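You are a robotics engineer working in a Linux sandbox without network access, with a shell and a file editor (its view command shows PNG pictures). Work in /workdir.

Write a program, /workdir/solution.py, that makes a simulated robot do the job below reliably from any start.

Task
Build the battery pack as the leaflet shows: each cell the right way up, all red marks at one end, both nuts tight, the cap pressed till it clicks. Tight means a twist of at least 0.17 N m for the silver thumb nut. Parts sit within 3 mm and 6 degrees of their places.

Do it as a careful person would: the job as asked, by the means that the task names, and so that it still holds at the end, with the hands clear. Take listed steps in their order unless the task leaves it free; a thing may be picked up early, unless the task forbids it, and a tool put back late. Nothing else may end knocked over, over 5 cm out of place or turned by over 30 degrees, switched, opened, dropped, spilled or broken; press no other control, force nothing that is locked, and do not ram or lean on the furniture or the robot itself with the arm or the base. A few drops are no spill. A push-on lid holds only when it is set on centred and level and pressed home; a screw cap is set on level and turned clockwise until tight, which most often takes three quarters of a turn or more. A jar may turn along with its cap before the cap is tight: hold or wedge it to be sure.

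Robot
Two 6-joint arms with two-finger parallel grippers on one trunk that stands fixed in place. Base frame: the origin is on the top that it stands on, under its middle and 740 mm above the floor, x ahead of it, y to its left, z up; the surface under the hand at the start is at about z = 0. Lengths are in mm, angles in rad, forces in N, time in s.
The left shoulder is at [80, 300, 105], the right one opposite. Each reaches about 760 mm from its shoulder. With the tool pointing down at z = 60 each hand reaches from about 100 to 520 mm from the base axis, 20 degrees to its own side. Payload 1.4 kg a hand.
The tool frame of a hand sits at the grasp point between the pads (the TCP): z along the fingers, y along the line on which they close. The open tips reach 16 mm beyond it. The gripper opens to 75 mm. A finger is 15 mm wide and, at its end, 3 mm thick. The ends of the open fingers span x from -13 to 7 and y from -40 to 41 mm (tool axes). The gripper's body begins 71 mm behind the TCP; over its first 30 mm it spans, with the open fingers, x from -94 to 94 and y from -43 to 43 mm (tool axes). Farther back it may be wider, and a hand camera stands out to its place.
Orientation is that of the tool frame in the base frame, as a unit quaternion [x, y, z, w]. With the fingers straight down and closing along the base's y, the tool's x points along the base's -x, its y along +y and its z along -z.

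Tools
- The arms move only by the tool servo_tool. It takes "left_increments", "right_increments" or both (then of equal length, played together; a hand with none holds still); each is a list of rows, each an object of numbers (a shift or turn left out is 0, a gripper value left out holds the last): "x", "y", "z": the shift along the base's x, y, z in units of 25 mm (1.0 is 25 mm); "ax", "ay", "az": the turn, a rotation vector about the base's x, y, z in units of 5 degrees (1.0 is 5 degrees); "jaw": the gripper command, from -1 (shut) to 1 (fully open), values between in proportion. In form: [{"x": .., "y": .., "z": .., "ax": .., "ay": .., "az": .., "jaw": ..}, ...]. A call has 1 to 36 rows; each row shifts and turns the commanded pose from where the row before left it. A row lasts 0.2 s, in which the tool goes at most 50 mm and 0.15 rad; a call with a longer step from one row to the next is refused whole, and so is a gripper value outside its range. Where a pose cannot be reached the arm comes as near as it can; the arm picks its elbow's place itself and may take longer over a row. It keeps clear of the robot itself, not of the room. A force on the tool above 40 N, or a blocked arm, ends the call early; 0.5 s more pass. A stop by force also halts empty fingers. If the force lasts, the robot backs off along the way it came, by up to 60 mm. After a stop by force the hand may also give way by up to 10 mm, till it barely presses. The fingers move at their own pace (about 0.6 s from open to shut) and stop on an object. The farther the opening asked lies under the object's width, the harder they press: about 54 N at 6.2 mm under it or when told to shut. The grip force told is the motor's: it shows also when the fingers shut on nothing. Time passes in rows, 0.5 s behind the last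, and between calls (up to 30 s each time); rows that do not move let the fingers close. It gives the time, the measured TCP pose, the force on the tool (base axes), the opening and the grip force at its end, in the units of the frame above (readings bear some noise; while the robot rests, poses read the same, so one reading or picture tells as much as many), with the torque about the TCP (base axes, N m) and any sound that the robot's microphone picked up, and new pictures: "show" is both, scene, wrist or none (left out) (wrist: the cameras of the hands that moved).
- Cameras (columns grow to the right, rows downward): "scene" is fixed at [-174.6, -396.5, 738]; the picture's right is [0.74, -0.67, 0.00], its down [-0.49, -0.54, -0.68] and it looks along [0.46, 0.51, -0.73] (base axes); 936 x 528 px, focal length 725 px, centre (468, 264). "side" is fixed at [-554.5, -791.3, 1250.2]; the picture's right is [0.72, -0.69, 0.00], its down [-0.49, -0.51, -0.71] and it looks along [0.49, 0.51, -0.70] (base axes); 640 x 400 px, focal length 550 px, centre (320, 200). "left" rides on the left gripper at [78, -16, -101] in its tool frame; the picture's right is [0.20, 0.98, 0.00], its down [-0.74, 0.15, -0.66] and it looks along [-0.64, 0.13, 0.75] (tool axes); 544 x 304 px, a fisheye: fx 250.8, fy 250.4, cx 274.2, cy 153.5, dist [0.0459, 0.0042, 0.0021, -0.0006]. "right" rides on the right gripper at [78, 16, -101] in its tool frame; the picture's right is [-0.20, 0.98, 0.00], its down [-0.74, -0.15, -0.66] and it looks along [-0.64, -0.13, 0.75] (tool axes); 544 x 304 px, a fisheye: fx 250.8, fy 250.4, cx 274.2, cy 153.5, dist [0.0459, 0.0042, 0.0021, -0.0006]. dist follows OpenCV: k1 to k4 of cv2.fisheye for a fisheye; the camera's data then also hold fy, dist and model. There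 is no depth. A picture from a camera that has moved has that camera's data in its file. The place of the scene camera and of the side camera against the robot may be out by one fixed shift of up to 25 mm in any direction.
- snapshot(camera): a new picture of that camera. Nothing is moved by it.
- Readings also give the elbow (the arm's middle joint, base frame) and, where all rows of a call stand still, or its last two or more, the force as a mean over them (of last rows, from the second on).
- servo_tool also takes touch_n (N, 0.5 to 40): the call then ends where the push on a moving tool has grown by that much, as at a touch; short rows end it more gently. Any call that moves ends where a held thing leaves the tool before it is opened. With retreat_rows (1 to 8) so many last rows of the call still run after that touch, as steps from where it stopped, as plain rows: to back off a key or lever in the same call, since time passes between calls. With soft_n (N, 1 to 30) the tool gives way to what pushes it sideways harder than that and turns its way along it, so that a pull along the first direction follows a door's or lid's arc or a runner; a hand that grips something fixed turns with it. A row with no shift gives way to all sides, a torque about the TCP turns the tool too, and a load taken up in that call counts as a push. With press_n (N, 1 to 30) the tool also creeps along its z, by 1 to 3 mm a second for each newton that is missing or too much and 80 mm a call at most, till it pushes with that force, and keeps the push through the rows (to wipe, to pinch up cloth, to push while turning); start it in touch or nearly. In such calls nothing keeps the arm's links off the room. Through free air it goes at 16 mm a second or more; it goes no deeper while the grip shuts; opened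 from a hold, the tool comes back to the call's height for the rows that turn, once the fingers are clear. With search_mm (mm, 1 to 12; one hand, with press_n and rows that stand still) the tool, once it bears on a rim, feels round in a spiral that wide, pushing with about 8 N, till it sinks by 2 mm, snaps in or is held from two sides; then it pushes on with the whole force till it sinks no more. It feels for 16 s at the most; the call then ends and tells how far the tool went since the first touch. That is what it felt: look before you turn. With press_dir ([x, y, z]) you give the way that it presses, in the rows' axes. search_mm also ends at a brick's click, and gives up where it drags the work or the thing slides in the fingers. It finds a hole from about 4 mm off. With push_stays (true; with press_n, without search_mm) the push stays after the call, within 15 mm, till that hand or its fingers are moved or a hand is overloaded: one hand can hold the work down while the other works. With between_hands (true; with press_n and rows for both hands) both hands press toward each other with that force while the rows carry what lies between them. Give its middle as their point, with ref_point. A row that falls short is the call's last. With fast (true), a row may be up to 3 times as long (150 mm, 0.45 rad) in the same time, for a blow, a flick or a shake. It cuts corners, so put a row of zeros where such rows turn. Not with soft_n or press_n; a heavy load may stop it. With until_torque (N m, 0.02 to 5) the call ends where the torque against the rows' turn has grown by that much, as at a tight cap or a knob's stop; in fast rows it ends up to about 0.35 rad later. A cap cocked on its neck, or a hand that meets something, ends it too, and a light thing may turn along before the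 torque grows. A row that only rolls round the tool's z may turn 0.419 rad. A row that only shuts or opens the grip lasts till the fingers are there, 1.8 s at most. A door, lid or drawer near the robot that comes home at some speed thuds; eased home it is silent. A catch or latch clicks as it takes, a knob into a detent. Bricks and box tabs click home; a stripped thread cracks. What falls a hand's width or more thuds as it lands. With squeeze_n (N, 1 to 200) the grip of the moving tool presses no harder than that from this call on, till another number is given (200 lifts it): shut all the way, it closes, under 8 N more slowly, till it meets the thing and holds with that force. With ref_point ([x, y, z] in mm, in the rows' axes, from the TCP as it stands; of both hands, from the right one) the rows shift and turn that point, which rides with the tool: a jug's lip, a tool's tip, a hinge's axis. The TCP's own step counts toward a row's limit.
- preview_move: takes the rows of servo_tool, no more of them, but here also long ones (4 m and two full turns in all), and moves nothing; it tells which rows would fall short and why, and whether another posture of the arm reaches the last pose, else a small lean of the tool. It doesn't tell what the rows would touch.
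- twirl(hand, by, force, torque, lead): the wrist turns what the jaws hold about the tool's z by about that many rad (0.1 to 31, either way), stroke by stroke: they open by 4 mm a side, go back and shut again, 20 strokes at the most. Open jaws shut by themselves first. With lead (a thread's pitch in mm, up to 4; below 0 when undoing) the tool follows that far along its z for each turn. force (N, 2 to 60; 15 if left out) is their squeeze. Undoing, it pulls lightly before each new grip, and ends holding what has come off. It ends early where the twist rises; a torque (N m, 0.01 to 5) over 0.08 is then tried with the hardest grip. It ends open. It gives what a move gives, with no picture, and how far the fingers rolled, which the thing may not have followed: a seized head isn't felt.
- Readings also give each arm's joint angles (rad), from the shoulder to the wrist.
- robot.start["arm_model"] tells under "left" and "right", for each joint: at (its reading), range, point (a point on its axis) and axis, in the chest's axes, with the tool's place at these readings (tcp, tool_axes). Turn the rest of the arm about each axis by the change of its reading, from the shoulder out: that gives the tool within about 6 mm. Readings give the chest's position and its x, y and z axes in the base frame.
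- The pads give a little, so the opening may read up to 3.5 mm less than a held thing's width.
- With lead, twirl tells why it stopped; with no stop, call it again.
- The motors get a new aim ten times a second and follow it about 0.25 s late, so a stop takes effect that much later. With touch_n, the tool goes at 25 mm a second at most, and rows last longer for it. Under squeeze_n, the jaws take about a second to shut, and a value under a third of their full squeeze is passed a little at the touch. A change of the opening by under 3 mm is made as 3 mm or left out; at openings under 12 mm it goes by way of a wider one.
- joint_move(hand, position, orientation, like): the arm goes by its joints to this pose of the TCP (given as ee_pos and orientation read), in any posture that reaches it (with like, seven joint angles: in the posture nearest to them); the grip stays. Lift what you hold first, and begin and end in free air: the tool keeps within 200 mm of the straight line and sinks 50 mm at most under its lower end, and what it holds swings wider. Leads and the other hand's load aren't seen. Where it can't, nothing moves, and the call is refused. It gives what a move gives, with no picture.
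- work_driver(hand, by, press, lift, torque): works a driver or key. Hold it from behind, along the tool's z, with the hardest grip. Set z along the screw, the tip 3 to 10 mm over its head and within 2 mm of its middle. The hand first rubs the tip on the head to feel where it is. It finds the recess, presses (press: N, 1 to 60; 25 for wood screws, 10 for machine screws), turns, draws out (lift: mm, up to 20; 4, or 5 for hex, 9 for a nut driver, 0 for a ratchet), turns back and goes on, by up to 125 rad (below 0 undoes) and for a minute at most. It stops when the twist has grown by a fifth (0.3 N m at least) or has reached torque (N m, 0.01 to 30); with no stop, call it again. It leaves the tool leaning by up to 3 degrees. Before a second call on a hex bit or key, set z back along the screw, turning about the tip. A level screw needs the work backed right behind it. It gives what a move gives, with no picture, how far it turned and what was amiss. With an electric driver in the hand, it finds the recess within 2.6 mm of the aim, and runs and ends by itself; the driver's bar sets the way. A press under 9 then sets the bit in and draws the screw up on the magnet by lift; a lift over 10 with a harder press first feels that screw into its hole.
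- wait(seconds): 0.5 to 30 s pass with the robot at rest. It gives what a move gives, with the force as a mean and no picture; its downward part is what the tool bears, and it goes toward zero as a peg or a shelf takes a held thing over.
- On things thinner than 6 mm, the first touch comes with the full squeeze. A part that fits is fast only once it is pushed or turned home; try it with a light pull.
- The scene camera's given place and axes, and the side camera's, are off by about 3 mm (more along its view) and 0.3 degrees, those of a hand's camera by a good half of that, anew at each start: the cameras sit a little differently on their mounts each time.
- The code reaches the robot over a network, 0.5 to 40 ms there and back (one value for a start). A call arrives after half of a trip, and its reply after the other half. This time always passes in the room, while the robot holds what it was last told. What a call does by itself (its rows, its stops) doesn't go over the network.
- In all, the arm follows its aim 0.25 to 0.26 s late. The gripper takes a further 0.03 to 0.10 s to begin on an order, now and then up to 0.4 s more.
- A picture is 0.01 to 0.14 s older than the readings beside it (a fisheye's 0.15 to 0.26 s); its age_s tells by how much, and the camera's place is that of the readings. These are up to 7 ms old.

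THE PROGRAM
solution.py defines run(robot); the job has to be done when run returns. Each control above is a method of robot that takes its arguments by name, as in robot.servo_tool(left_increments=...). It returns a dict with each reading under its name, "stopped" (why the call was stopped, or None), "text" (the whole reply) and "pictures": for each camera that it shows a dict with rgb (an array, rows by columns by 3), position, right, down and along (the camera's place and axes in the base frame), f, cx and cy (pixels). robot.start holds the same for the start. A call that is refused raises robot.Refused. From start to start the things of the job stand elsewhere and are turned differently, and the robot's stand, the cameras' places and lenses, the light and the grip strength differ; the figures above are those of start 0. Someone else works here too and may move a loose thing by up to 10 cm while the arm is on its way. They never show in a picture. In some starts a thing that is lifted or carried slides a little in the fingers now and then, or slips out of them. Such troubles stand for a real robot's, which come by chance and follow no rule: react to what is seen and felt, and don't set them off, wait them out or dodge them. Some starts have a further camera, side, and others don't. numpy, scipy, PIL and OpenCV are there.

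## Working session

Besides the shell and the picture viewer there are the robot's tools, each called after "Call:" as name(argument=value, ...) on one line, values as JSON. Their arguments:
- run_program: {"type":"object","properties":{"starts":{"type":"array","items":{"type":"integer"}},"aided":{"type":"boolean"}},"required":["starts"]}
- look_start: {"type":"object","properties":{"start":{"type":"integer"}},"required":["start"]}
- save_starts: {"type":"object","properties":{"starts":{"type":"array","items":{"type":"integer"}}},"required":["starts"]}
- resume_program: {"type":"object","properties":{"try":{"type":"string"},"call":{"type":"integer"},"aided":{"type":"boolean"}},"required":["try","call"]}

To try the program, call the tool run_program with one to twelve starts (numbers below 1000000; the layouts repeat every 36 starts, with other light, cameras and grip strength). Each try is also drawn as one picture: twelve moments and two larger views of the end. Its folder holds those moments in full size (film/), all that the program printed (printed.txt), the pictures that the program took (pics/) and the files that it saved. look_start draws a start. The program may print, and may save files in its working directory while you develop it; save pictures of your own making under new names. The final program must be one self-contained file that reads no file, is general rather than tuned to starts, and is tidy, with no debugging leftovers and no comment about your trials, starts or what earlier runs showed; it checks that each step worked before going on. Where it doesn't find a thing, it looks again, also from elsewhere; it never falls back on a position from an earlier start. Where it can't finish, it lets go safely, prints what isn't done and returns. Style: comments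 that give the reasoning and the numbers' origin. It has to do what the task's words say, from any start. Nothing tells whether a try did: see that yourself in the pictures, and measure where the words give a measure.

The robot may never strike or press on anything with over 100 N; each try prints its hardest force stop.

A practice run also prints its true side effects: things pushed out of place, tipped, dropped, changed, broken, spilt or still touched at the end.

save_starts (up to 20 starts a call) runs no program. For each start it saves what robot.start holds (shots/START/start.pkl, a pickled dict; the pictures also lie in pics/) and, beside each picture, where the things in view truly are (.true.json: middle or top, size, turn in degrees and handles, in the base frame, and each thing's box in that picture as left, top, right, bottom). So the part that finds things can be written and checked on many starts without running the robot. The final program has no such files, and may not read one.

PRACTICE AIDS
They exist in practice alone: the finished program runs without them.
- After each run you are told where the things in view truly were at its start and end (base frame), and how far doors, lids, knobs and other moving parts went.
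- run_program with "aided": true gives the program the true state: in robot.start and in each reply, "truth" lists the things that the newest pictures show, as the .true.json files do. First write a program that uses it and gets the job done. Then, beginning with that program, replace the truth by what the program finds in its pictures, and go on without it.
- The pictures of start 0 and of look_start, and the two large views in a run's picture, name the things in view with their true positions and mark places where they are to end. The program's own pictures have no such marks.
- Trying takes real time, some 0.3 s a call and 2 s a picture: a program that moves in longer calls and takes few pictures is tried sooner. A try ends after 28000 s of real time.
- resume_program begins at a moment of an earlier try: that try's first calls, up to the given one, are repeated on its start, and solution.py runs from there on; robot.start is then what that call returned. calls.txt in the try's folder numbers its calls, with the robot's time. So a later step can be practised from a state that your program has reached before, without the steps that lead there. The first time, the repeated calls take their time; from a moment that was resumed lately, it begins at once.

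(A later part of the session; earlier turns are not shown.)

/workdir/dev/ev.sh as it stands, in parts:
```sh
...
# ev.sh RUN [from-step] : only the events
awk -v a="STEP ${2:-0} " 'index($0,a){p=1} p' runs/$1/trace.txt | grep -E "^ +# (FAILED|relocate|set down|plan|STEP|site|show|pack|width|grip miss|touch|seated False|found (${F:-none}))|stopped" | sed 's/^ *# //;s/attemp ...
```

Call:
run_program(starts=[71,83,84,85,87,88,89,92,94,95,114,115])

```text
start 71: the program ran to its end; ended at 1609 s after 844 calls; force stops 0; side effects: none; picture: runs/049_start71/film.png
truly, at the start (base frame, mm): cell case middle [321.0, -86.0, 51.0], turned -91.0 degrees; teal cell middle [406.0, 210.0, 33.0], turned -26.0 degrees; teal cell middle [320.0, 127.0, 33.0], turned 122.0 degrees; teal cell middle [255.0, 154.0, 15.0], turned -90.0 degrees; teal cell middle [255.0, 109.0, 15.0], turned -90.0 degrees; teal cell middle [365.0, 62.0, 39.0], turned -90.0 degrees; teal cell middle [365.0, 17.0, 39.0], turned -90.0 degrees; teal cell middle [255.0, 61.0, 15.0], turned -90.0 degrees; teal cell middle [255.0, 19.0, 15.0], turned -90.0 degrees; yellow side panel middle [426.0, 80.0, 31.0], turned -99.0 degrees; yellow side panel middle [465.0, 74.0, 31.0], turned -99.0 degrees; white cell frame middle [148.0, -63.0, 5.0], turned -104.0 degrees; red contact plate middle [277.0, -198.0, 6.0], turned 157.0 degrees; blue bridge plate middle [441.0, -74.0, 6.0], turned 148.0 degrees; black contact plate middle [340.0, 251.0, 6.0], turned 161.0 degrees; green balance board middle [231.0, -385.0, 14.0], turned -160.0 degrees
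truly, at the end (base frame, mm): cell case middle [169.0, -60.0, 51.0], turned -78.0 degrees; teal cell middle [150.0, -27.0, 37.0], turned -102.0 degrees; teal cell middle [160.0, -74.0, 36.0], turned 46.0 degrees; teal cell middle [155.0, -51.0, 36.0], turned -13.0 degrees; teal cell middle [189.0, -92.0, 36.0], turned 80.0 degrees; teal cell middle [184.0, -69.0, 36.0], turned -16.0 degrees; teal cell middle [173.0, -22.0, 37.0], turned 0.0 degrees; teal cell middle [165.0, -97.0, 36.0], turned 139.0 degrees; teal cell middle [178.0, -46.0, 37.0], turned 127.0 degrees; yellow side panel middle [195.0, -54.0, 37.0], turned -78.0 degrees; yellow side panel middle [144.0, -66.0, 37.0], turned -77.0 degrees; white cell frame middle [169.0, -60.0, 68.0], turned -78.0 degrees; red contact plate middle [161.0, -25.0, 75.0], turned -77.0 degrees; blue bridge plate middle [169.0, -59.0, 75.0], turned -78.0 degrees; black contact plate middle [176.0, -94.0, 75.0], turned 102.0 degrees; green balance board middle [169.0, -60.0, 84.0], turned -78.0 degrees
681 s: the red plate is not where it was
built 1601.6 cpu 174 MB 222

start 83: the program ran to its end; ended at 1826 s after 1040 calls; force stops 0; side effects: none; picture: runs/049_start83/film.png
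truly, at the start (base frame, mm): cell case middle [312.0, 55.0, 51.0], turned -70.0 degrees; teal cell middle [507.0, 414.0, 33.0], turned -125.0 degrees; teal cell middle [328.0, 363.0, 33.0], turned 160.0 degrees; teal cell middle [225.0, 341.0, 15.0], turned -99.0 degrees; teal cell middle [218.0, 297.0, 15.0], turned -99.0 degrees; teal cell middle [382.0, 279.0, 39.0], turned -93.0 degrees; teal cell middle [380.0, 234.0, 39.0], turned -93.0 degrees; teal cell middle [211.0, 250.0, 15.0], turned -99.0 degrees; teal cell middle [204.0, 208.0, 15.0], turned -99.0 degrees; yellow side panel middle [459.0, 316.0, 31.0], turned -91.0 degrees; yellow side panel middle [499.0, 315.0, 31.0], turned -91.0 degrees; white cell frame middle [144.0, -90.0, 8.0], turned -176.0 degrees; red contact plate middle [313.0, 171.0, 6.0], turned 178.0 degrees; blue bridge plate middle [441.0, 103.0, 6.0], turned -15.0 degrees; black contact plate middle [406.0, -6.0, 6.0], turned -173.0 degrees; green balance board middle [286.0, -115.0, 18.0], turned 96.0 degrees
truly, at the end (base frame, mm): cell case middle [221.0, 47.0, 51.0], turned -90.0 degrees; teal cell middle [233.0, 36.0, 36.0], turned 115.0 degrees; teal cell middle [210.0, 84.0, 36.0], turned 68.0 degrees; teal cell middle [233.0, 11.0, 36.0], turned 142.0 degrees; teal cell middle [209.0, 12.0, 36.0], turned 144.0 degrees; teal cell middle [210.0, 36.0, 36.0], turned -162.0 degrees; teal cell middle [233.0, 83.0, 37.0], turned -124.0 degrees; teal cell middle [210.0, 60.0, 36.0], turned 172.0 degrees; teal cell middle [234.0, 59.0, 37.0], turned 97.0 degrees; yellow side panel middle [246.0, 48.0, 37.0], turned 90.0 degrees; yellow side panel middle [195.0, 47.0, 37.0], turned -90.0 degrees; white cell frame middle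 [221.0, 47.0, 68.0], turned -90.0 degrees; blue bridge plate middle [222.0, 47.0, 75.0], turned -91.0 degrees; green balance board middle [221.0, 48.0, 84.0], turned -91.0 degrees; grey pack cover middle [221.0, 47.0, 93.0], turned -91.0 degrees; silver thumb nut middle [222.0, 107.0, 99.0], turned -171.0 degrees
193 s: no hand can get at the panel
248 s: no hand can get at the panel
317 s: no hand can get at the panel
built 1817.9 cpu 225 MB 225

start 84: the program ran to its end; ended at 1522 s after 823 calls; force stops 0; side effects: none; picture: runs/049_start84/film.png
truly, at the start (base frame, mm): cell case middle [305.0, -148.0, 51.0], turned -72.0 degrees; teal cell middle [373.0, 219.0, 33.0], turned -77.0 degrees; teal cell middle [311.0, 86.0, 39.0], turned -92.0 degrees; teal cell middle [154.0, 134.0, 15.0], turned -92.0 degrees; teal cell middle [153.0, 89.0, 15.0], turned -92.0 degrees; teal cell middle [310.0, 41.0, 39.0], turned -92.0 degrees; teal cell middle [308.0, -4.0, 39.0], turned -92.0 degrees; teal cell middle [151.0, 42.0, 15.0], turned -92.0 degrees; teal cell middle [149.0, -1.0, 15.0], turned -92.0 degrees; yellow side panel middle [414.0, 85.0, 31.0], turned -86.0 degrees; yellow side panel middle [454.0, 87.0, 31.0], turned -86.0 degrees; white cell frame middle [299.0, -301.0, 11.0], turned 170.0 degrees; red contact plate middle [467.0, -114.0, 6.0], turned -57.0 degrees; blue bridge plate middle [401.0, -34.0, 6.0], turned 47.0 degrees; black contact plate middle [159.0, -56.0, 6.0], turned 93.0 degrees; green balance board middle [406.0, -400.0, 6.0], turned 174.0 degrees
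truly, at the end (base frame, mm): cell case middle [242.0, -16.0, 51.0], turned -91.0 degrees; teal cell middle [231.0, 20.0, 36.0], turned -93.0 degrees; teal cell middle [254.0, -28.0, 36.0], turned -19.0 degrees; teal cell middle [230.0, -4.0, 36.0], turned -27.0 degrees; teal cell middle [254.0, -5.0, 37.0], turned 39.0 degrees; teal cell middle [255.0, 20.0, 37.0], turned -123.0 degrees; teal cell middle [230.0, -28.0, 36.0], turned -62.0 degrees; teal cell middle [254.0, -52.0, 36.0], turned 108.0 degrees; teal cell middle [230.0, -52.0, 36.0], turned -55.0 degrees; yellow side panel middle [268.0, -16.0, 37.0], turned -91.0 degrees; yellow side panel middle [216.0, -15.0, 37.0], turned -91.0 degrees; white cell frame middle [243.0, -16.0, 68.0], turned -91.0 degrees; red contact plate middle [243.0, 20.0, 75.0], turned 88.0 degrees; blue bridge plate middle [243.0, -15.0, 75.0], turned 89.0 degrees; black contact plate middle [242.0, -51.0, 75.0], turned 89.0 degrees; green balance board middle [242.0, -16.0, 84.0], turned -91.0 degrees
619 s: the frame slipped from the fingers
built 1511.8 cpu 175 MB 216

start 85: the program ran to its end; ended at 920 s after 550 calls; force stops 0; side effects: none; picture: runs/049_start85/film.png
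truly, at the start (base frame, mm): cell case middle [346.0, 85.0, 51.0], turned -75.0 degrees; teal cell middle [318.0, 371.0, 33.0], turned 165.0 degrees; teal cell middle [372.0, 345.0, 39.0], turned -87.0 degrees; teal cell middle [229.0, 374.0, 15.0], turned -83.0 degrees; teal cell middle [234.0, 329.0, 15.0], turned -83.0 degrees; teal cell middle [374.0, 300.0, 39.0], turned -87.0 degrees; teal cell middle [377.0, 255.0, 39.0], turned -87.0 degrees; teal cell middle [240.0, 282.0, 15.0], turned -83.0 degrees; teal cell middle [246.0, 240.0, 15.0], turned -83.0 degrees; yellow side panel middle [453.0, 239.0, 31.0], turned -86.0 degrees; yellow side panel middle [493.0, 242.0, 31.0], turned -86.0 degrees; white cell frame middle [136.0, 123.0, 11.0], turned -93.0 degrees; red contact plate middle [182.0, -80.0, 6.0], turned 148.0 degrees; blue bridge plate middle [448.0, 26.0, 6.0], turned 173.0 degrees; black contact plate middle [172.0, 94.0, 6.0], turned 178.0 degrees; green balance board middle [367.0, -144.0, 18.0], turned -92.0 degrees
truly, at the end (base frame, mm): cell case middle [251.0, 36.0, 51.0], turned -90.0 degrees; teal cell middle [263.0, 72.0, 37.0], turned 76.0 degrees; teal cell middle [263.0, 24.0, 37.0], turned -132.0 degrees; teal cell middle [263.0, 0.0, 37.0], turned 143.0 degrees; teal cell middle [239.0, 0.0, 37.0], turned -141.0 degrees; teal cell middle [239.0, 24.0, 37.0], turned -162.0 degrees; teal cell middle [239.0, 72.0, 37.0], turned -176.0 degrees; teal cell middle [239.0, 48.0, 37.0], turned -22.0 degrees; teal cell middle [263.0, 48.0, 37.0], turned 98.0 degrees; yellow side panel middle [276.0, 36.0, 37.0], turned -90.0 degrees; yellow side panel middle [226.0, 36.0, 37.0], turned -90.0 degrees; white cell frame middle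 [136.0, 123.0, 11.0], turned -93.0 degrees; red contact plate middle [182.0, -80.0, 6.0], turned 148.0 degrees; blue bridge plate middle [448.0, 26.0, 6.0], turned 173.0 degrees; black contact plate middle [172.0, 94.0, 6.0], turned 178.0 degrees; green balance board middle [367.0, -144.0, 18.0], turned -92.0 degrees
633 s: the cell does not sit in its place
639 s: no hand can get at the cell
697 s: no hand can get at the cell
772 s: no hand can get at the cell
846 s: no hand can get at the cell
920 s: no hand can get at the cell
STOPPED at 11 put in the cell at x 36, y 12 of the case no hand can get at the cell

start 87: the program ran to its end; ended at 2611 s after 1511 calls; force stops 0; side effects: none; picture: runs/049_start87/film.png
truly, at the start (base frame, mm): cell case middle [359.0, 12.0, 51.0], turned 8.0 degrees; teal cell middle [401.0, 319.0, 33.0], turned -30.0 degrees; teal cell middle [290.0, 189.0, 39.0], turned -103.0 degrees; teal cell middle [178.0, 210.0, 15.0], turned -93.0 degrees; teal cell middle [176.0, 165.0, 15.0], turned -93.0 degrees; teal cell middle [280.0, 145.0, 39.0], turned -103.0 degrees; teal cell middle [270.0, 102.0, 39.0], turned -103.0 degrees; teal cell middle [173.0, 118.0, 15.0], turned -93.0 degrees; teal cell middle [170.0, 75.0, 15.0], turned -93.0 degrees; yellow side panel middle [400.0, 149.0, 31.0], turned -99.0 degrees; yellow side panel middle [439.0, 143.0, 31.0], turned -99.0 degrees; white cell frame middle [137.0, -76.0, 15.0], turned 93.0 degrees; red contact plate middle [281.0, -123.0, 6.0], turned 110.0 degrees; blue bridge plate middle [416.0, 253.0, 6.0], turned -153.0 degrees; black contact plate middle [93.0, 0.0, 6.0], turned 32.0 degrees; green balance board middle [280.0, -311.0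, 18.0], turned 87.0 degrees
truly, at the end (base frame, mm): cell case middle [299.0, -8.0, 51.0], turned -77.0 degrees; teal cell middle [319.0, -40.0, 36.0], turned 147.0 degrees; teal cell middle [279.0, 24.0, 36.0], turned -178.0 degrees; teal cell middle [296.0, -46.0, 36.0], turned 2.0 degrees; teal cell middle [313.0, -17.0, 36.0], turned -73.0 degrees; teal cell middle [302.0, 30.0, 37.0], turned -72.0 degrees; teal cell middle [291.0, -22.0, 36.0], turned -177.0 degrees; teal cell middle [285.0, 1.0, 36.0], turned 19.0 degrees; teal cell middle [308.0, 7.0, 37.0], turned -88.0 degrees; yellow side panel middle [324.0, -1.0, 37.0], turned -77.0 degrees; yellow side panel middle [274.0, -14.0, 37.0], turned -77.0 degrees; white cell frame middle [299.0, -8.0, 68.0], turned 103.0 degrees; red contact plate middle [290.0, 28.0, 75.0], turned 104.0 degrees; blue bridge plate middle [300.0, -7.0, 75.0], turned 103.0 degrees; black contact plate middle [308.0, -42.0, 75.0], turned -76.0 degrees; green balance board middle [299.0, -8.0, 84.0], turned -77.0 degrees
787 s: the blue plate is not where it was
1242 s: the black plate does not sit in its place
1312 s: no hand can get at the board
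1414 s: no hand can get at the board
1514 s: no hand can get at the board
1620 s: no hand can get at the board
2170 s: the nut does not go in
built 2604.2 cpu 321 MB 224

start 88: the program ran to its end; ended at 1620 s after 937 calls; force stops 0; side effects: none; picture: runs/049_start88/film.png
truly, at the start (base frame, mm): cell case middle [304.0, 88.0, 51.0], turned -90.0 degrees; teal cell middle [405.0, 450.0, 33.0], turned 69.0 degrees; teal cell middle [378.0, 297.0, 39.0], turned -98.0 degrees; teal cell middle [267.0, 344.0, 15.0], turned -96.0 degrees; teal cell middle [262.0, 299.0, 15.0], turned -96.0 degrees; teal cell middle [372.0, 252.0, 39.0], turned -98.0 degrees; teal cell middle [365.0, 208.0, 39.0], turned -98.0 degrees; teal cell middle [257.0, 252.0, 15.0], turned -96.0 degrees; teal cell middle [253.0, 209.0, 15.0], turned -96.0 degrees; yellow side panel middle [446.0, 272.0, 31.0], turned -91.0 degrees; yellow side panel middle [486.0, 271.0, 31.0], turned -91.0 degrees; white cell frame middle [188.0, -159.0, 15.0], turned 44.0 degrees; red contact plate middle [427.0, 43.0, 6.0], turned 128.0 degrees; blue bridge plate middle [133.0, 126.0, 6.0], turned -158.0 degrees; black contact plate middle [396.0, 118.0, 6.0], turned 138.0 degrees; green balance board middle [219.0, 54.0, 14.0], turned 93.0 degrees
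truly, at the end (base frame, mm): cell case middle [228.0, 41.0, 51.0], turned -92.0 degrees; teal cell middle [218.0, 78.0, 37.0], turned -21.0 degrees; teal cell middle [239.0, 29.0, 36.0], turned -143.0 degrees; teal cell middle [215.0, 6.0, 36.0], turned -10.0 degrees; teal cell middle [216.0, 53.0, 36.0], turned 144.0 degrees; teal cell middle [216.0, 30.0, 36.0], turned -173.0 degrees; teal cell middle [242.0, 77.0, 37.0], turned -130.0 degrees; teal cell middle [241.0, 53.0, 36.0], turned 63.0 degrees; teal cell middle [239.0, 5.0, 36.0], turned 76.0 degrees; yellow side panel middle [254.0, 40.0, 37.0], turned 88.0 degrees; yellow side panel middle [203.0, 42.0, 37.0], turned 88.0 degrees; white cell frame middle [228.0, 41.0, 68.0], turned 88.0 degrees; red contact plate middle [230.0, 77.0, 75.0], turned 89.0 degrees; blue bridge plate middle [227.0, 42.0, 75.0], turned -92.0 degrees; black contact plate middle [226.0, 6.0, 75.0], turned 88.0 degrees; green balance board middle [229.0, 41.0, 84.0], turned -92.0 degrees
built 1613.0 cpu 174 MB 216

start 89: the program ran to its end; ended at 2045 s after 1225 calls; force stops 0; side effects: none; picture: runs/049_start89/film.png
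truly, at the start (base frame, mm): cell case middle [348.0, -130.0, 51.0], turned -86.0 degrees; teal cell middle [319.0, 204.0, 33.0], turned -116.0 degrees; teal cell middle [350.0, 103.0, 39.0], turned -100.0 degrees; teal cell middle [214.0, 153.0, 15.0], turned -89.0 degrees; teal cell middle [215.0, 108.0, 15.0], turned -89.0 degrees; teal cell middle [342.0, 59.0, 39.0], turned -100.0 degrees; teal cell middle [335.0, 14.0, 39.0], turned -100.0 degrees; teal cell middle [216.0, 60.0, 15.0], turned -89.0 degrees; teal cell middle [217.0, 18.0, 15.0], turned -89.0 degrees; yellow side panel middle [423.0, 59.0, 31.0], turned -83.0 degrees; yellow side panel middle [463.0, 64.0, 31.0], turned -83.0 degrees; white cell frame middle [218.0, -363.0, 20.0], turned -40.0 degrees; red contact plate middle [490.0, -39.0, 6.0], turned 50.0 degrees; blue bridge plate middle [471.0, -104.0, 6.0], turned -83.0 degrees; black contact plate middle [520.0, 171.0, 6.0], turned -156.0 degrees; green balance board middle [199.0, -152.0, 17.0], turned -65.0 degrees
truly, at the end (base frame, mm): cell case middle [272.0, -82.0, 51.0], turned -75.0 degrees; teal cell middle [286.0, -90.0, 36.0], turned 122.0 degrees; teal cell middle [263.0, -96.0, 37.0], turned -101.0 degrees; teal cell middle [269.0, -120.0, 36.0], turned -11.0 degrees; teal cell middle [280.0, -68.0, 37.0], turned 128.0 degrees; teal cell middle [274.0, -44.0, 37.0], turned 36.0 degrees; teal cell middle [251.0, -50.0, 37.0], turned -102.0 degrees; teal cell middle [292.0, -114.0, 36.0], turned 143.0 degrees; teal cell middle [257.0, -73.0, 37.0], turned -10.0 degrees; yellow side panel middle [296.0, -75.0, 37.0], turned -75.0 degrees; yellow side panel middle [246.0, -88.0, 37.0], turned -75.0 degrees; white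 cell frame middle [271.0, -82.0, 68.0], turned -75.0 degrees; red contact plate middle [263.0, -47.0, 75.0], turned 105.0 degrees; blue bridge plate middle [271.0, -82.0, 75.0], turned 106.0 degrees; black contact plate middle [280.0, -116.0, 75.0], turned 104.0 degrees; green balance board middle [272.0, -82.0, 84.0], turned -76.0 degrees
built 2038.5 cpu 191 MB 227

start 92: the program ran to its end; ended at 1728 s after 972 calls; force stops 0; side effects: none; picture: runs/049_start92/film.png
truly, at the start (base frame, mm): cell case middle [387.0, 22.0, 51.0], turned 32.0 degrees; teal cell middle [292.0, 322.0, 33.0], turned -141.0 degrees; teal cell middle [346.0, 211.0, 39.0], turned -76.0 degrees; teal cell middle [235.0, 252.0, 15.0], turned -89.0 degrees; teal cell middle [236.0, 207.0, 15.0], turned -89.0 degrees; teal cell middle [357.0, 168.0, 39.0], turned -76.0 degrees; teal cell middle [368.0, 124.0, 39.0], turned -76.0 degrees; teal cell middle [237.0, 160.0, 15.0], turned -89.0 degrees; teal cell middle [238.0, 117.0, 15.0], turned -89.0 degrees; yellow side panel middle [439.0, 233.0, 31.0], turned -102.0 degrees; yellow side panel middle [478.0, 225.0, 31.0], turned -102.0 degrees; white cell frame middle [332.0, -269.0, 15.0], turned 161.0 degrees; red contact plate middle [127.0, -197.0, 6.0], turned 174.0 degrees; blue bridge plate middle [135.0, 83.0, 6.0], turned -67.0 degrees; black contact plate middle [195.0, 316.0, 6.0], turned 68.0 degrees; green balance board middle [244.0, -13.0, 17.0], turned -76.0 degrees
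truly, at the end (base frame, mm): cell case middle [229.0, -11.0, 51.0], turned -91.0 degrees; teal cell middle [218.0, 25.0, 36.0], turned 128.0 degrees; teal cell middle [241.0, -23.0, 36.0], turned 163.0 degrees; teal cell middle [241.0, -47.0, 36.0], turned -54.0 degrees; teal cell middle [217.0, -47.0, 36.0], turned 156.0 degrees; teal cell middle [242.0, 25.0, 37.0], turned -92.0 degrees; teal cell middle [217.0, -23.0, 36.0], turned -168.0 degrees; teal cell middle [241.0, 1.0, 37.0], turned 110.0 degrees; teal cell middle [217.0, 2.0, 36.0], turned -54.0 degrees; yellow side panel middle [254.0, -11.0, 37.0], turned 89.0 degrees; yellow side panel middle [204.0, -11.0, 37.0], turned 89.0 degrees; white cell frame middle [229.0, -11.0, 68.0], turned -91.0 degrees; red contact plate middle [230.0, 26.0, 75.0], turned -91.0 degrees; blue bridge plate middle [229.0, -10.0, 75.0], turned -91.0 degrees; black contact plate middle [230.0, -47.0, 75.0], turned -91.0 degrees; green balance board middle [230.0, -11.0, 84.0], turned -91.0 degrees
773 s: the frame slipped from the fingers
built 1720.5 cpu 196 MB 223

start 94: the program ran to its end; ended at 1926 s after 1045 calls; force stops 0; side effects: none; picture: runs/049_start94/film.png
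truly, at the start (base frame, mm): cell case middle [136.0, 4.0, 51.0], turned 66.0 degrees; teal cell middle [414.0, 217.0, 33.0], turned 66.0 degrees; teal cell middle [361.0, 148.0, 39.0], turned -95.0 degrees; teal cell middle [261.0, 232.0, 15.0], turned -93.0 degrees; teal cell middle [259.0, 187.0, 15.0], turned -93.0 degrees; teal cell middle [357.0, 104.0, 39.0], turned -95.0 degrees; teal cell middle [353.0, 59.0, 39.0], turned -95.0 degrees; teal cell middle [257.0, 140.0, 15.0], turned -93.0 degrees; teal cell middle [255.0, 97.0, 15.0], turned -93.0 degrees; yellow side panel middle [459.0, 144.0, 31.0], turned -87.0 degrees; yellow side panel middle [499.0, 146.0, 31.0], turned -87.0 degrees; white cell frame middle [421.0, -65.0, 5.0], turned 60.0 degrees; blue bridge plate middle [498.0, 8.0, 6.0], turned -97.0 degrees; black contact plate middle [325.0, 286.0, 6.0], turned -100.0 degrees; green balance board middle [353.0, -349.0, 6.0], turned -176.0 degrees; grey pack cover middle [195.0, -202.0, 18.0], turned 137.0 degrees
truly, at the end (base frame, mm): cell case middle [206.0, -43.0, 51.0], turned 105.0 degrees; teal cell middle [214.0, -28.0, 37.0], turned -171.0 degrees; teal cell middle [185.0, -11.0, 37.0], turned -53.0 degrees; teal cell middle [208.0, -5.0, 37.0], turned 9.0 degrees; teal cell middle [191.0, -35.0, 37.0], turned -141.0 degrees; teal cell middle [227.0, -75.0, 37.0], turned -36.0 degrees; teal cell middle [197.0, -58.0, 37.0], turned -110.0 degrees; teal cell middle [221.0, -51.0, 37.0], turned 6.0 degrees; yellow side panel middle [182.0, -51.0, 37.0], turned -75.0 degrees; yellow side panel middle [231.0, -37.0, 37.0], turned -75.0 degrees; white cell frame middle [205.0, -43.0, 68.0], turned 105.0 degrees; red contact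 plate middle [215.0, -78.0, 75.0], turned 105.0 degrees; blue bridge plate middle [206.0, -42.0, 75.0], turned 105.0 degrees; black contact plate middle [196.0, -8.0, 75.0], turned 105.0 degrees; green balance board middle [352.0, -348.0, 6.0], turned -172.0 degrees; grey pack cover middle [405.0, -98.0, 9.0], turned -179.0 degrees
849 s: no hand can get at the board
988 s: no hand can get at the board
1125 s: no hand can get at the board
1439 s: the black plate is not where it was
1556 s: no hand can get at the board
1630 s: no hand can get at the board
1702 s: no hand can get at the board
1775 s: no hand can get at the board
1848 s: no hand can get at the board
1921 s: no hand can get at the board
STOPPED at 16 put in the board at x 0, y 0 of the case no hand can get at the board

start 95: the program ran to its end; ended at 1789 s after 969 calls; force stops 0; side effects: none; picture: runs/049_start95/film.png
truly, at the start (base frame, mm): cell case middle [323.0, 113.0, 51.0], turned -90.0 degrees; teal cell middle [448.0, 372.0, 33.0], turned 113.0 degrees; teal cell middle [312.0, 358.0, 39.0], turned -91.0 degrees; teal cell middle [223.0, 343.0, 15.0], turned -97.0 degrees; teal cell middle [218.0, 298.0, 15.0], turned -97.0 degrees; teal cell middle [311.0, 313.0, 39.0], turned -91.0 degrees; teal cell middle [310.0, 268.0, 39.0], turned -91.0 degrees; teal cell middle [212.0, 251.0, 15.0], turned -97.0 degrees; teal cell middle [206.0, 209.0, 15.0], turned -97.0 degrees; yellow side panel middle [428.0, 273.0, 31.0], turned -93.0 degrees; yellow side panel middle [468.0, 271.0, 31.0], turned -93.0 degrees; white cell frame middle [182.0, -146.0, 10.0], turned 178.0 degrees; red contact plate middle [361.0, -30.0, 6.0], turned -92.0 degrees; blue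 bridge plate middle [440.0, 90.0, 6.0], turned -90.0 degrees; black contact plate middle [369.0, 227.0, 6.0], turned -24.0 degrees; green balance board middle [143.0, 68.0, 3.0], turned 63.0 degrees
truly, at the end (base frame, mm): cell case middle [255.0, 32.0, 51.0], turned -107.0 degrees; teal cell middle [255.0, 70.0, 37.0], turned -38.0 degrees; teal cell middle [240.0, 24.0, 36.0], turned 163.0 degrees; teal cell middle [256.0, -6.0, 36.0], turned 135.0 degrees; teal cell middle [233.0, 1.0, 36.0], turned -52.0 degrees; teal cell middle [263.0, 16.0, 36.0], turned -2.0 degrees; teal cell middle [278.0, 63.0, 37.0], turned -137.0 degrees; teal cell middle [270.0, 40.0, 36.0], turned -28.0 degrees; teal cell middle [247.0, 47.0, 37.0], turned 154.0 degrees; yellow side panel middle [279.0, 23.0, 37.0], turned 73.0 degrees; yellow side panel middle [231.0, 39.0, 37.0], turned 73.0 degrees; white cell frame middle [255.0, 32.0, 68.0], turned 73.0 degrees; blue bridge plate middle [255.0, 31.0, 75.0], turned -108.0 degrees; green balance board middle [256.0, 31.0, 84.0], turned -107.0 degrees; grey pack cover middle [256.0, 31.0, 93.0], turned -107.0 degrees; silver thumb nut middle [273.0, 89.0, 99.0], turned 160.0 degrees
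993 s: the board slipped from the fingers
built 1779.0 cpu 197 MB 225

start 114: the program ran to its end; ended at 1584 s after 847 calls; force stops 0; side effects: none; picture: runs/049_start114/film.png
truly, at the start (base frame, mm): cell case middle [145.0, 66.0, 51.0], turned 81.0 degrees; teal cell middle [336.0, 221.0, 33.0], turned 168.0 degrees; teal cell middle [351.0, 68.0, 39.0], turned -91.0 degrees; teal cell middle [255.0, 154.0, 15.0], turned -90.0 degrees; teal cell middle [255.0, 109.0, 15.0], turned -90.0 degrees; teal cell middle [350.0, 23.0, 39.0], turned -91.0 degrees; teal cell middle [349.0, -22.0, 39.0], turned -91.0 degrees; teal cell middle [255.0, 61.0, 15.0], turned -90.0 degrees; teal cell middle [255.0, 19.0, 15.0], turned -90.0 degrees; yellow side panel middle [414.0, 87.0, 31.0], turned -78.0 degrees; yellow side panel middle [453.0, 95.0, 31.0], turned -78.0 degrees; white cell frame middle [235.0, -162.0, 18.0], turned -27.0 degrees; red contact plate middle [369.0, -101.0, 6.0], turned -145.0 degrees; blue bridge plate middle [424.0, 214.0, 6.0], turned 175.0 degrees; black contact plate middle [453.0, 0.0, 6.0], turned -91.0 degrees; green balance board middle [190.0, -348.0, 12.0], turned 112.0 degrees
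truly, at the end (base frame, mm): cell case middle [144.0, 65.0, 51.0], turned 80.0 degrees; teal cell middle [125.0, 32.0, 37.0], turned 112.0 degrees; teal cell middle [158.0, 74.0, 36.0], turned -178.0 degrees; teal cell middle [138.0, 103.0, 36.0], turned -94.0 degrees; teal cell middle [130.0, 55.0, 36.0], turned 58.0 degrees; teal cell middle [134.0, 79.0, 36.0], turned -147.0 degrees; teal cell middle [149.0, 27.0, 37.0], turned -73.0 degrees; teal cell middle [162.0, 98.0, 36.0], turned 130.0 degrees; teal cell middle [153.0, 50.0, 36.0], turned 161.0 degrees; yellow side panel middle [119.0, 70.0, 37.0], turned -100.0 degrees; yellow side panel middle [168.0, 60.0, 37.0], turned -100.0 degrees; white cell frame middle [143.0, 65.0, 68.0], turned 80.0 degrees; red contact plate middle [137.0, 29.0, 75.0], turned -101.0 degrees; blue bridge plate middle [143.0, 64.0, 75.0], turned 79.0 degrees; black contact plate middle [149.0, 100.0, 75.0], turned -101.0 degrees; green balance board middle [143.0, 65.0, 84.0], turned 80.0 degrees
built 1577.0 cpu 167 MB 225

start 115: the program ran to its end; ended at 1778 s after 968 calls; force stops 0; side effects: none; picture: runs/049_start115/film.png
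truly, at the start (base frame, mm): cell case middle [259.0, 17.0, 51.0], turned -85.0 degrees; teal cell middle [455.0, 335.0, 33.0], turned 29.0 degrees; teal cell middle [329.0, 242.0, 39.0], turned -88.0 degrees; teal cell middle [218.0, 335.0, 15.0], turned -82.0 degrees; teal cell middle [225.0, 290.0, 15.0], turned -82.0 degrees; teal cell middle [330.0, 197.0, 39.0], turned -88.0 degrees; teal cell middle [332.0, 152.0, 39.0], turned -88.0 degrees; teal cell middle [231.0, 243.0, 15.0], turned -82.0 degrees; teal cell middle [237.0, 201.0, 15.0], turned -82.0 degrees; yellow side panel middle [394.0, 171.0, 31.0], turned -105.0 degrees; yellow side panel middle [432.0, 161.0, 31.0], turned -105.0 degrees; white cell frame middle [111.0, -99.0, 5.0], turned 77.0 degrees; red contact plate middle [118.0, 99.0, 6.0], turned 0.0 degrees; blue bridge plate middle [387.0, 33.0, 6.0], turned -98.0 degrees; black contact plate middle [48.0, 146.0, 6.0], turned 102.0 degrees; green balance board middle [389.0, -200.0, 17.0], turned -173.0 degrees
truly, at the end (base frame, mm): cell case middle [258.0, 17.0, 51.0], turned -86.0 degrees; teal cell middle [268.0, 53.0, 37.0], turned -13.0 degrees; teal cell middle [271.0, 6.0, 36.0], turned 140.0 degrees; teal cell middle [273.0, -18.0, 36.0], turned 56.0 degrees; teal cell middle [270.0, 29.0, 37.0], turned 73.0 degrees; teal cell middle [244.0, 52.0, 36.0], turned 126.0 degrees; teal cell middle [247.0, 4.0, 36.0], turned -159.0 degrees; teal cell middle [249.0, -20.0, 36.0], turned 159.0 degrees; teal cell middle [245.0, 28.0, 36.0], turned -5.0 degrees; yellow side panel middle [284.0, 19.0, 37.0], turned -86.0 degrees; yellow side panel middle [233.0, 16.0, 37.0], turned -86.0 degrees; white cell frame middle [258.0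, 17.0, 68.0], turned 94.0 degrees; red contact plate middle [255.0, 52.0, 75.0], turned -86.0 degrees; black contact plate middle [261.0, -19.0, 75.0], turned 94.0 degrees; green balance board middle [259.0, 17.0, 84.0], turned -86.0 degrees; grey pack cover middle [259.0, 16.0, 93.0], turned -86.0 degrees
built 1772.3 cpu 221 MB 232
```

```bash
cd /workdir; grep -n -B22 -A6 "FAILED the cell does not sit" runs/049_start85/trace.txt | sed 's/attempt>//;s/fit>//;s/bring>//' | cut -c1-140; grep -E "found cell|pack" runs/049_start85/trace.txt | tail -8
```

```text
742-449 t630.8 insert>release>see>look n1 {'show': 'wrist'} r[254.1, 4.2, 148.8] F[0, 1, -2] w26.0  
743-   # fit148 r case q0.60 n61 ok d[0.2, 0.4, -0.4] [-0.0, 0.1, -0.1] sd[1.1, 0.8, 1.1]
744-   # fit149 r cell q0.80 n37 ok d[0.2, -0.1, 0.8] [-0.1, -0.1, 0.0] sd[1.4, 0.6, 1.1]
745-   # fit150 r cell q0.86 n33 ok d[0.2, 0.0, 0.4] [-0.1, 0.0, -0.0] sd[1.4, 0.7, 1.1]
746-   # fit151 r cell q0.73 n37 ok d[-0.0, -0.0, 0.2] [-0.0, -0.1, 0.0] sd[1.0, 0.8, 1.0]
747-   # fit152 r cell q0.71 n35 ok d[-0.1, 0.0, 0.1] [-0.0, -0.2, 0.0] sd[0.5, 1.2, 1.1]
748-   # fit153 r cell q0.74 n23 ok d[-0.2, -0.2, -0.4] [0.0, 0.0, -0.0] sd[0.6, 0.9, 1.1]
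749-   # fit154 r cell q0.72 n20 ok d[0.1, -0.1, -0.2] [0.0, 0.0, -0.0] sd[1.0, 1.1, 1.0]
750-   # fit155 r cell q0.72 n20 ok d[0.3, 0.0, -0.5] [0.0, 0.1, 0.0] sd[1.3, 0.3, 1.0]
751-   # fit156 r cell q0.44 n17 BAD d[-0.0, -0.1, -0.5] [-0.7, -1.1, -0.0] sd[1.5, 1.0, 2.2]
752-450 t632.0 insert>release>withdraw>glide n2  r[254.5, 3.3, 172.5] F[-1, -1, -5] w26.0  
753-451 t632.8 insert>release>see>look n1 {'show': 'wrist'} r[254.3, 3.4, 172.4] F[-1, -1, -1] w26.0  
754-   # fit157 r case q0.56 n44 ok d[0.9, 0.0, -0.7] [-0.1, 0.1, -0.1] sd[1.1, 0.9, 1.1]
755-   # fit158 r cell q0.74 n38 ok d[0.2, 0.1, 1.1] [-0.1, -0.0, -0.0] sd[1.5, 0.6, 1.2]
756-   # fit159 r cell q0.82 n34 ok d[0.2, -0.1, 0.6] [-0.0, -0.1, 0.0] sd[1.4, 0.7, 1.2]
757-   # fit160 r cell q0.59 n40 BAD d[-0.1, -0.1, 0.2] [-0.0, -0.2, 0.0] sd[0.5, 1.3, 1.2]
758-   # fit161 r cell q0.75 n33 ok d[-0.0, -0.1, 0.3] [0.0, -0.2, 0.0] sd[1.0, 0.8, 1.2]
759-   # fit162 r cell q0.00 n0 BAD d[0.0, 0.0, 0.0] [0.0, 0.0, 0.0] sd[0.6, 0.9, 1.2]
760-   # fit163 r cell q0.77 n21 ok d[0.2, -0.3, -0.6] [0.0, 0.1, -0.0] sd[1.0, 1.1, 1.2]
761-   # fit164 r cell q0.64 n21 ok d[0.2, 0.1, -0.4] [0.0, 0.1, -0.0] sd[1.3, 0.3, 1.2]
762-   # fit165 r cell q0.73 n10 BAD d[0.1, -0.2, 0.8] [-1.2, 0.4, 0.0] sd[1.5, 1.0, 2.3]
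763-   # seated False [-0.  0.  0.] [-0.  0.  0.]
764:   # FAILED the cell does not sit in its place
765-452 t634.1 back_off>jaws n2  r[254.1, 3.6, 172.4] F[-1, 0, 0] w38.0  
766-453 t635.5 back_off>withdraw>glide n4  r[254.3, 2.0, 213.2] F[-3, -2, -4] w38.0  
767-454 t639.3 back_off>park>travel n15  r[278.1, -355.3, 242.1] F[0, -1, 2] w38.0  
768-   # FAILED no hand can get at the cell
769-455 t651.6 survey>look_round>travel n6  l[401.6, 299.0, 224.3] F[-4, 0, -4] w38.8  
770-456 t653.5 survey>look_round>travel n6  r[402.2, -301.5, 223.4] F[-3, 0, -3] w38.0  
   # found cell [362. 254.  33.] 0 1 0.44
   # found cell [306. 366.  41.] 0 1 0.39
   # found cell [360. 299.  32.] 0 0 0.38
   # found cell [357. 345.  32.] 0 1 0.37
   # pack 0.79 [-0.33 -1.47 -3.59 -0.    0.    0.  ]
   # pack 0.79 [-0.38 -1.1  -3.06 -0.02 -0.    0.  ]
   # pack 0.79 [ 0.14 -0.93 -3.22 -0.01 -0.01  0.  ]
   # pack 0.79 [-0.07 -1.02 -2.08 -0.02 -0.   -0.  ]
```

```bash
cd /workdir && grep -E "^ +# (FAILED|relocate|set down|plan|STEP 1[3-9]|shove|width|grip miss|found (board|cover))|stopped" runs/049_start94/trace.txt | sed -n '/STEP 13/,$p' | sed 's/^ *# //' | cut -c1-80 | tr '\n' ';'; echo; echo; grep -E "^ +# (FAILED|relocate|set down|plan|STEP 1[3-9]|shove|width|grip miss|found (board))|stopped" runs/049_start87/trace.txt | sed -n '/STEP 15/,/STEP 17/p' | sed 's/^ *# //' | cut -c1-80 | tr '\n' ';'; echo; echo; grep -E "^ +# (FAILED|relocate|set down|plan|STEP|shove|width|grip miss|found (panel))|stopped" runs/049_start83/trace.txt | sed -n '1,/STEP 4/p' | sed 's/^ *# //' | cut -c1-80 | tr '\n' ';'
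```

```text
STEP 13 put in the red plate at x -36, y 0 of the case;found cover [ 190. -203.   11.] 137 11 0.83;found board [ 345. -352.    1.] -176 8 0.56;relocate cover right 1.64 [ 2. -0. 17.];grip miss [ 0.2  0.6 -1.1];width 57.0 of 58;set down [ 400. -100.    0.] 180;found cover [ 398. -101.   -3.] -180 1 0.88;found board [ 345. -352.    1.] -176 8 0.59;plan red plate left 1.12 pitch 16 [ 6. -0. 21.];grip miss [-0.2 -0.2 -0.9];width 32.7 of 33.4;STEP 14 put in the blue plate at x 0, y 0 of the case;found cover [ 398. -102.   -3.] -180 1 0.92;found board [ 345. -352.    2.] -176 8 0.57;relocate board right 6.09 [ 2. -0. 14.];grip miss [ 0.8 -1.  -6.9];FAILED no hand can get at the board;relocate board None inf None;found cover [ 398. -102.   -3.] -180 1 0.88;found board [ 345. -352.    1.] -176 6 0.51;found cover [ 398. -102.   -3.] -180 1 0.91;found board [ 345. -352.    1.] -176 8 0.54;relocate board right 6.31 [16. -0. 14.];grip miss [ 0.8 -0.5 -7.2];FAILED no hand can get at the board;relocate board None inf None;found cover [ 398. -102.   -3.] -180 1 0.9;found board [ 345. -352.    1.] -176 8 0.56;found cover [ 398. -102.   -3.] -180 1 0.89;found board [ 345. -352.    1.] -175 8 0.61;relocate board right 6.2 [ 2. -0. 14.];grip miss [-0.4 -0.8 -7.3];FAILED no hand can get at the board;relocate board right 9.36 [ 6. -2. 20.];grip miss [-0.4 -0.  -0.9];shove [ 0. -6. -2.];found cover [ 398. -102.   -3.] -180 1 0.87;found board [ 346. -353.    1.] -175 6 0.51;found cover [ 398. -102.   -2.] -180 2 0.87;found board [ 346. -353.    1.] -175 6 0.53;found cover [ 398. -102.   -3.] -180 1 0.88;found board [ 346. -353.    0.] -175 6 0.52;plan blue plate right 0.84 pitch 156 [ 0. -8. -9.];grip miss [-0.2  0.7 -0.7];width 43.1 of 44.0;grip miss [-0.3  0.4  0.7];width 32.9 of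 33.4;relocate blue plate left 0 [ 3. -0. 21.];set down [440.   0.   0.] -150;plan blue plate right 1.14 pitch 8 [ 4. -0. 21.];grip miss [-0.  -0.2  0.4];width 32.9 of 33.4;STEP 15 put in the black plate at x 36, y 0 of the case;plan black plate left 0.59 pitch 8 [-4.  0. 21.];FAILED the black plate is not where it was;found cover [ 397. -102.   -3.] -180 1 0.89;found board [ 346. -354.    1.] -175 7 0.61;plan black plate left 1.02 pitch 16 [-6.  0. 21.];grip miss [ 0.2 -0.7  0.8];width 32.7 of 33.4;STEP 16 put in the board at x 0, y 0 of the case;plan board right 5.36 pitch 12 [-44.   0.  15.];grip miss [ 1. -1. -7.];FAILED no hand can get at the board;relocate board None inf None;found cover [ 398. -102.   -4.] -180 1 0.86;found board [ 345. -353.    1.] -174 6 0.52;plan board right 7.57 pitch 12 [-44.   0.  15.];grip miss [ 0.3 -1.4 -7.3];FAILED no hand can get at the board;relocate board None inf None;found cover [ 398. -102.   -4.] -180 1 0.9;found board [ 345. -352.    1.] -174 6 0.59;plan board right 5.98 pitch 12 [-44.   0.  15.];grip miss [ 0.5 -0.9 -7. ];FAILED no hand can get at the board;relocate board None inf None;found cover [ 398. -102.   -3.] -180 1 0.9;found board [ 345. -352.    1.] -173 7 0.61;plan board right 5.53 pitch 12 [-44.   0.  15.];grip miss [ 1.5 -0.5 -6.9];FAILED no hand can get at the board;relocate board None inf None;found cover [ 398. -102.   -4.] -180 1 0.9;found board [ 345. -352.    0.] -173 6 0.59;plan board right 7.16 pitch 12 [-44.   0.  15.];grip miss [ 1.6 -0.4 -6.9];FAILED no hand can get at the board;relocate board None inf None;found cover [ 398. -102.   -3.] -180 1 0.89;found board [ 345. -352.    1.] -173 8 0.6;plan board right 6.56 pitch 12 [-44.   0.  15.];grip miss [ 2.  -0.6 -6.6];FAILED no hand can get at the board;

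STEP 15 put in the black plate at x 36, y 0 of the case;plan black plate right 2.16 pitch 24 [ 5.  0. 22.];grip miss [ 0.8 -0.5 -0.1];width 32.8 of 33.4;FAILED the black plate does not sit in its place;plan black plate right 1.36 pitch 16 [ 6. -0. 21.];grip miss [ 0.1 -0.  -1.2];width 32.8 of 33.4;STEP 16 put in the board at x 0, y 0 of the case;plan board left 0.12 pitch 8 [-4.  0. 15.];grip miss [-0.5 -1.4 -8.2];FAILED no hand can get at the board;relocate board right 1.34 [ 7. -0. 20.];grip miss [ 0.5 -0.1 -0.2];shove [-24.  -6.  -4.];found board [  73. -128.    3.] 1 1 0.69;plan board right 0.35 pitch 8 [ 4. -0. 15.];grip miss [ -1.4   1.1 -10.5];FAILED no hand can get at the board;relocate board right 1.38 [ 5. -1. 20.];grip miss [-0.2  0.5  0.5];shove [-24.   0.  -3.];found board [  49. -128.    3.] 1 1 0.55;plan board right 0.75 pitch 16 [20. -0. 15.];grip miss [-1.7  0.4 -4.7];FAILED no hand can get at the board;relocate board right 1.61 [ 8. -0. 20.];grip miss [-0.1 -0.4 -1.1];shove [24.  0. -3.];found board [  74. -130.    3.] 1 1 0.66;plan board right 0.43 pitch 16 [-8. -0. 15.];grip miss [ -2.8  -0.9 -11.2];FAILED no hand can get at the board;relocate board left 1.22 [ 8. -0. 20.];grip miss [ 0.3 -0.   0.6];shove [24.  6. -3.];found board [  97. -119.    2.] 1 1 0.68;plan board left 0.61 pitch 8 [-18.   0.  15.];grip miss [ 0.1 -0.1 -0.5];width 56.8 of 58;STEP 17 put in the cover at x 0, y 0 of the case;

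STEP 0 find the parts;found panel [465. 308.  -1.] 86 6 0.78;found panel [503. 306.  -2.] 87 8 0.72;STEP 1 set the case between the arms;relocate nut left 1.21 [-2.  0. 19.];grip miss [ 0.1 -0.2 -0. ];width 22.0 of 23.5;set down [460. 180.   0.] -90;relocate nut left 1.15 [-1. -0. 19.];grip miss [0.2 0.4 0.4];width 23.7 of 23.5;set down [260. 400.   0.] 0;relocate case right 1.31 [ 6. -0. 36.];grip miss [ 0.6  0.  -0.5];width 57.4 of 58;set down [226.  48.   0.] -90;STEP 2 put in the panel at x 0, y 25.4 of the case;plan panel left 0.79 pitch 8 [-18.   0.  47.];grip miss [ 0.8 -0.1  0.2];width 1.3 of 2;STEP 3 put in the panel at x 0, y -25.4 of the case;FAILED no hand can get at the panel;found panel [505. 307.   1.] 87 4 0.74;FAILED no hand can get at the panel;found panel [505. 306.   2.] 87 5 0.65;FAILED no hand can get at the panel;found panel [506. 307.   2.] 88 4 0.77;plan panel left 5.77 pitch 16 [20. -0. 47.];grip miss [-0.7 -0.  -0.3];width 1.3 of 2;STEP 4 put in the cell at x -36, y -12 of the case;
```

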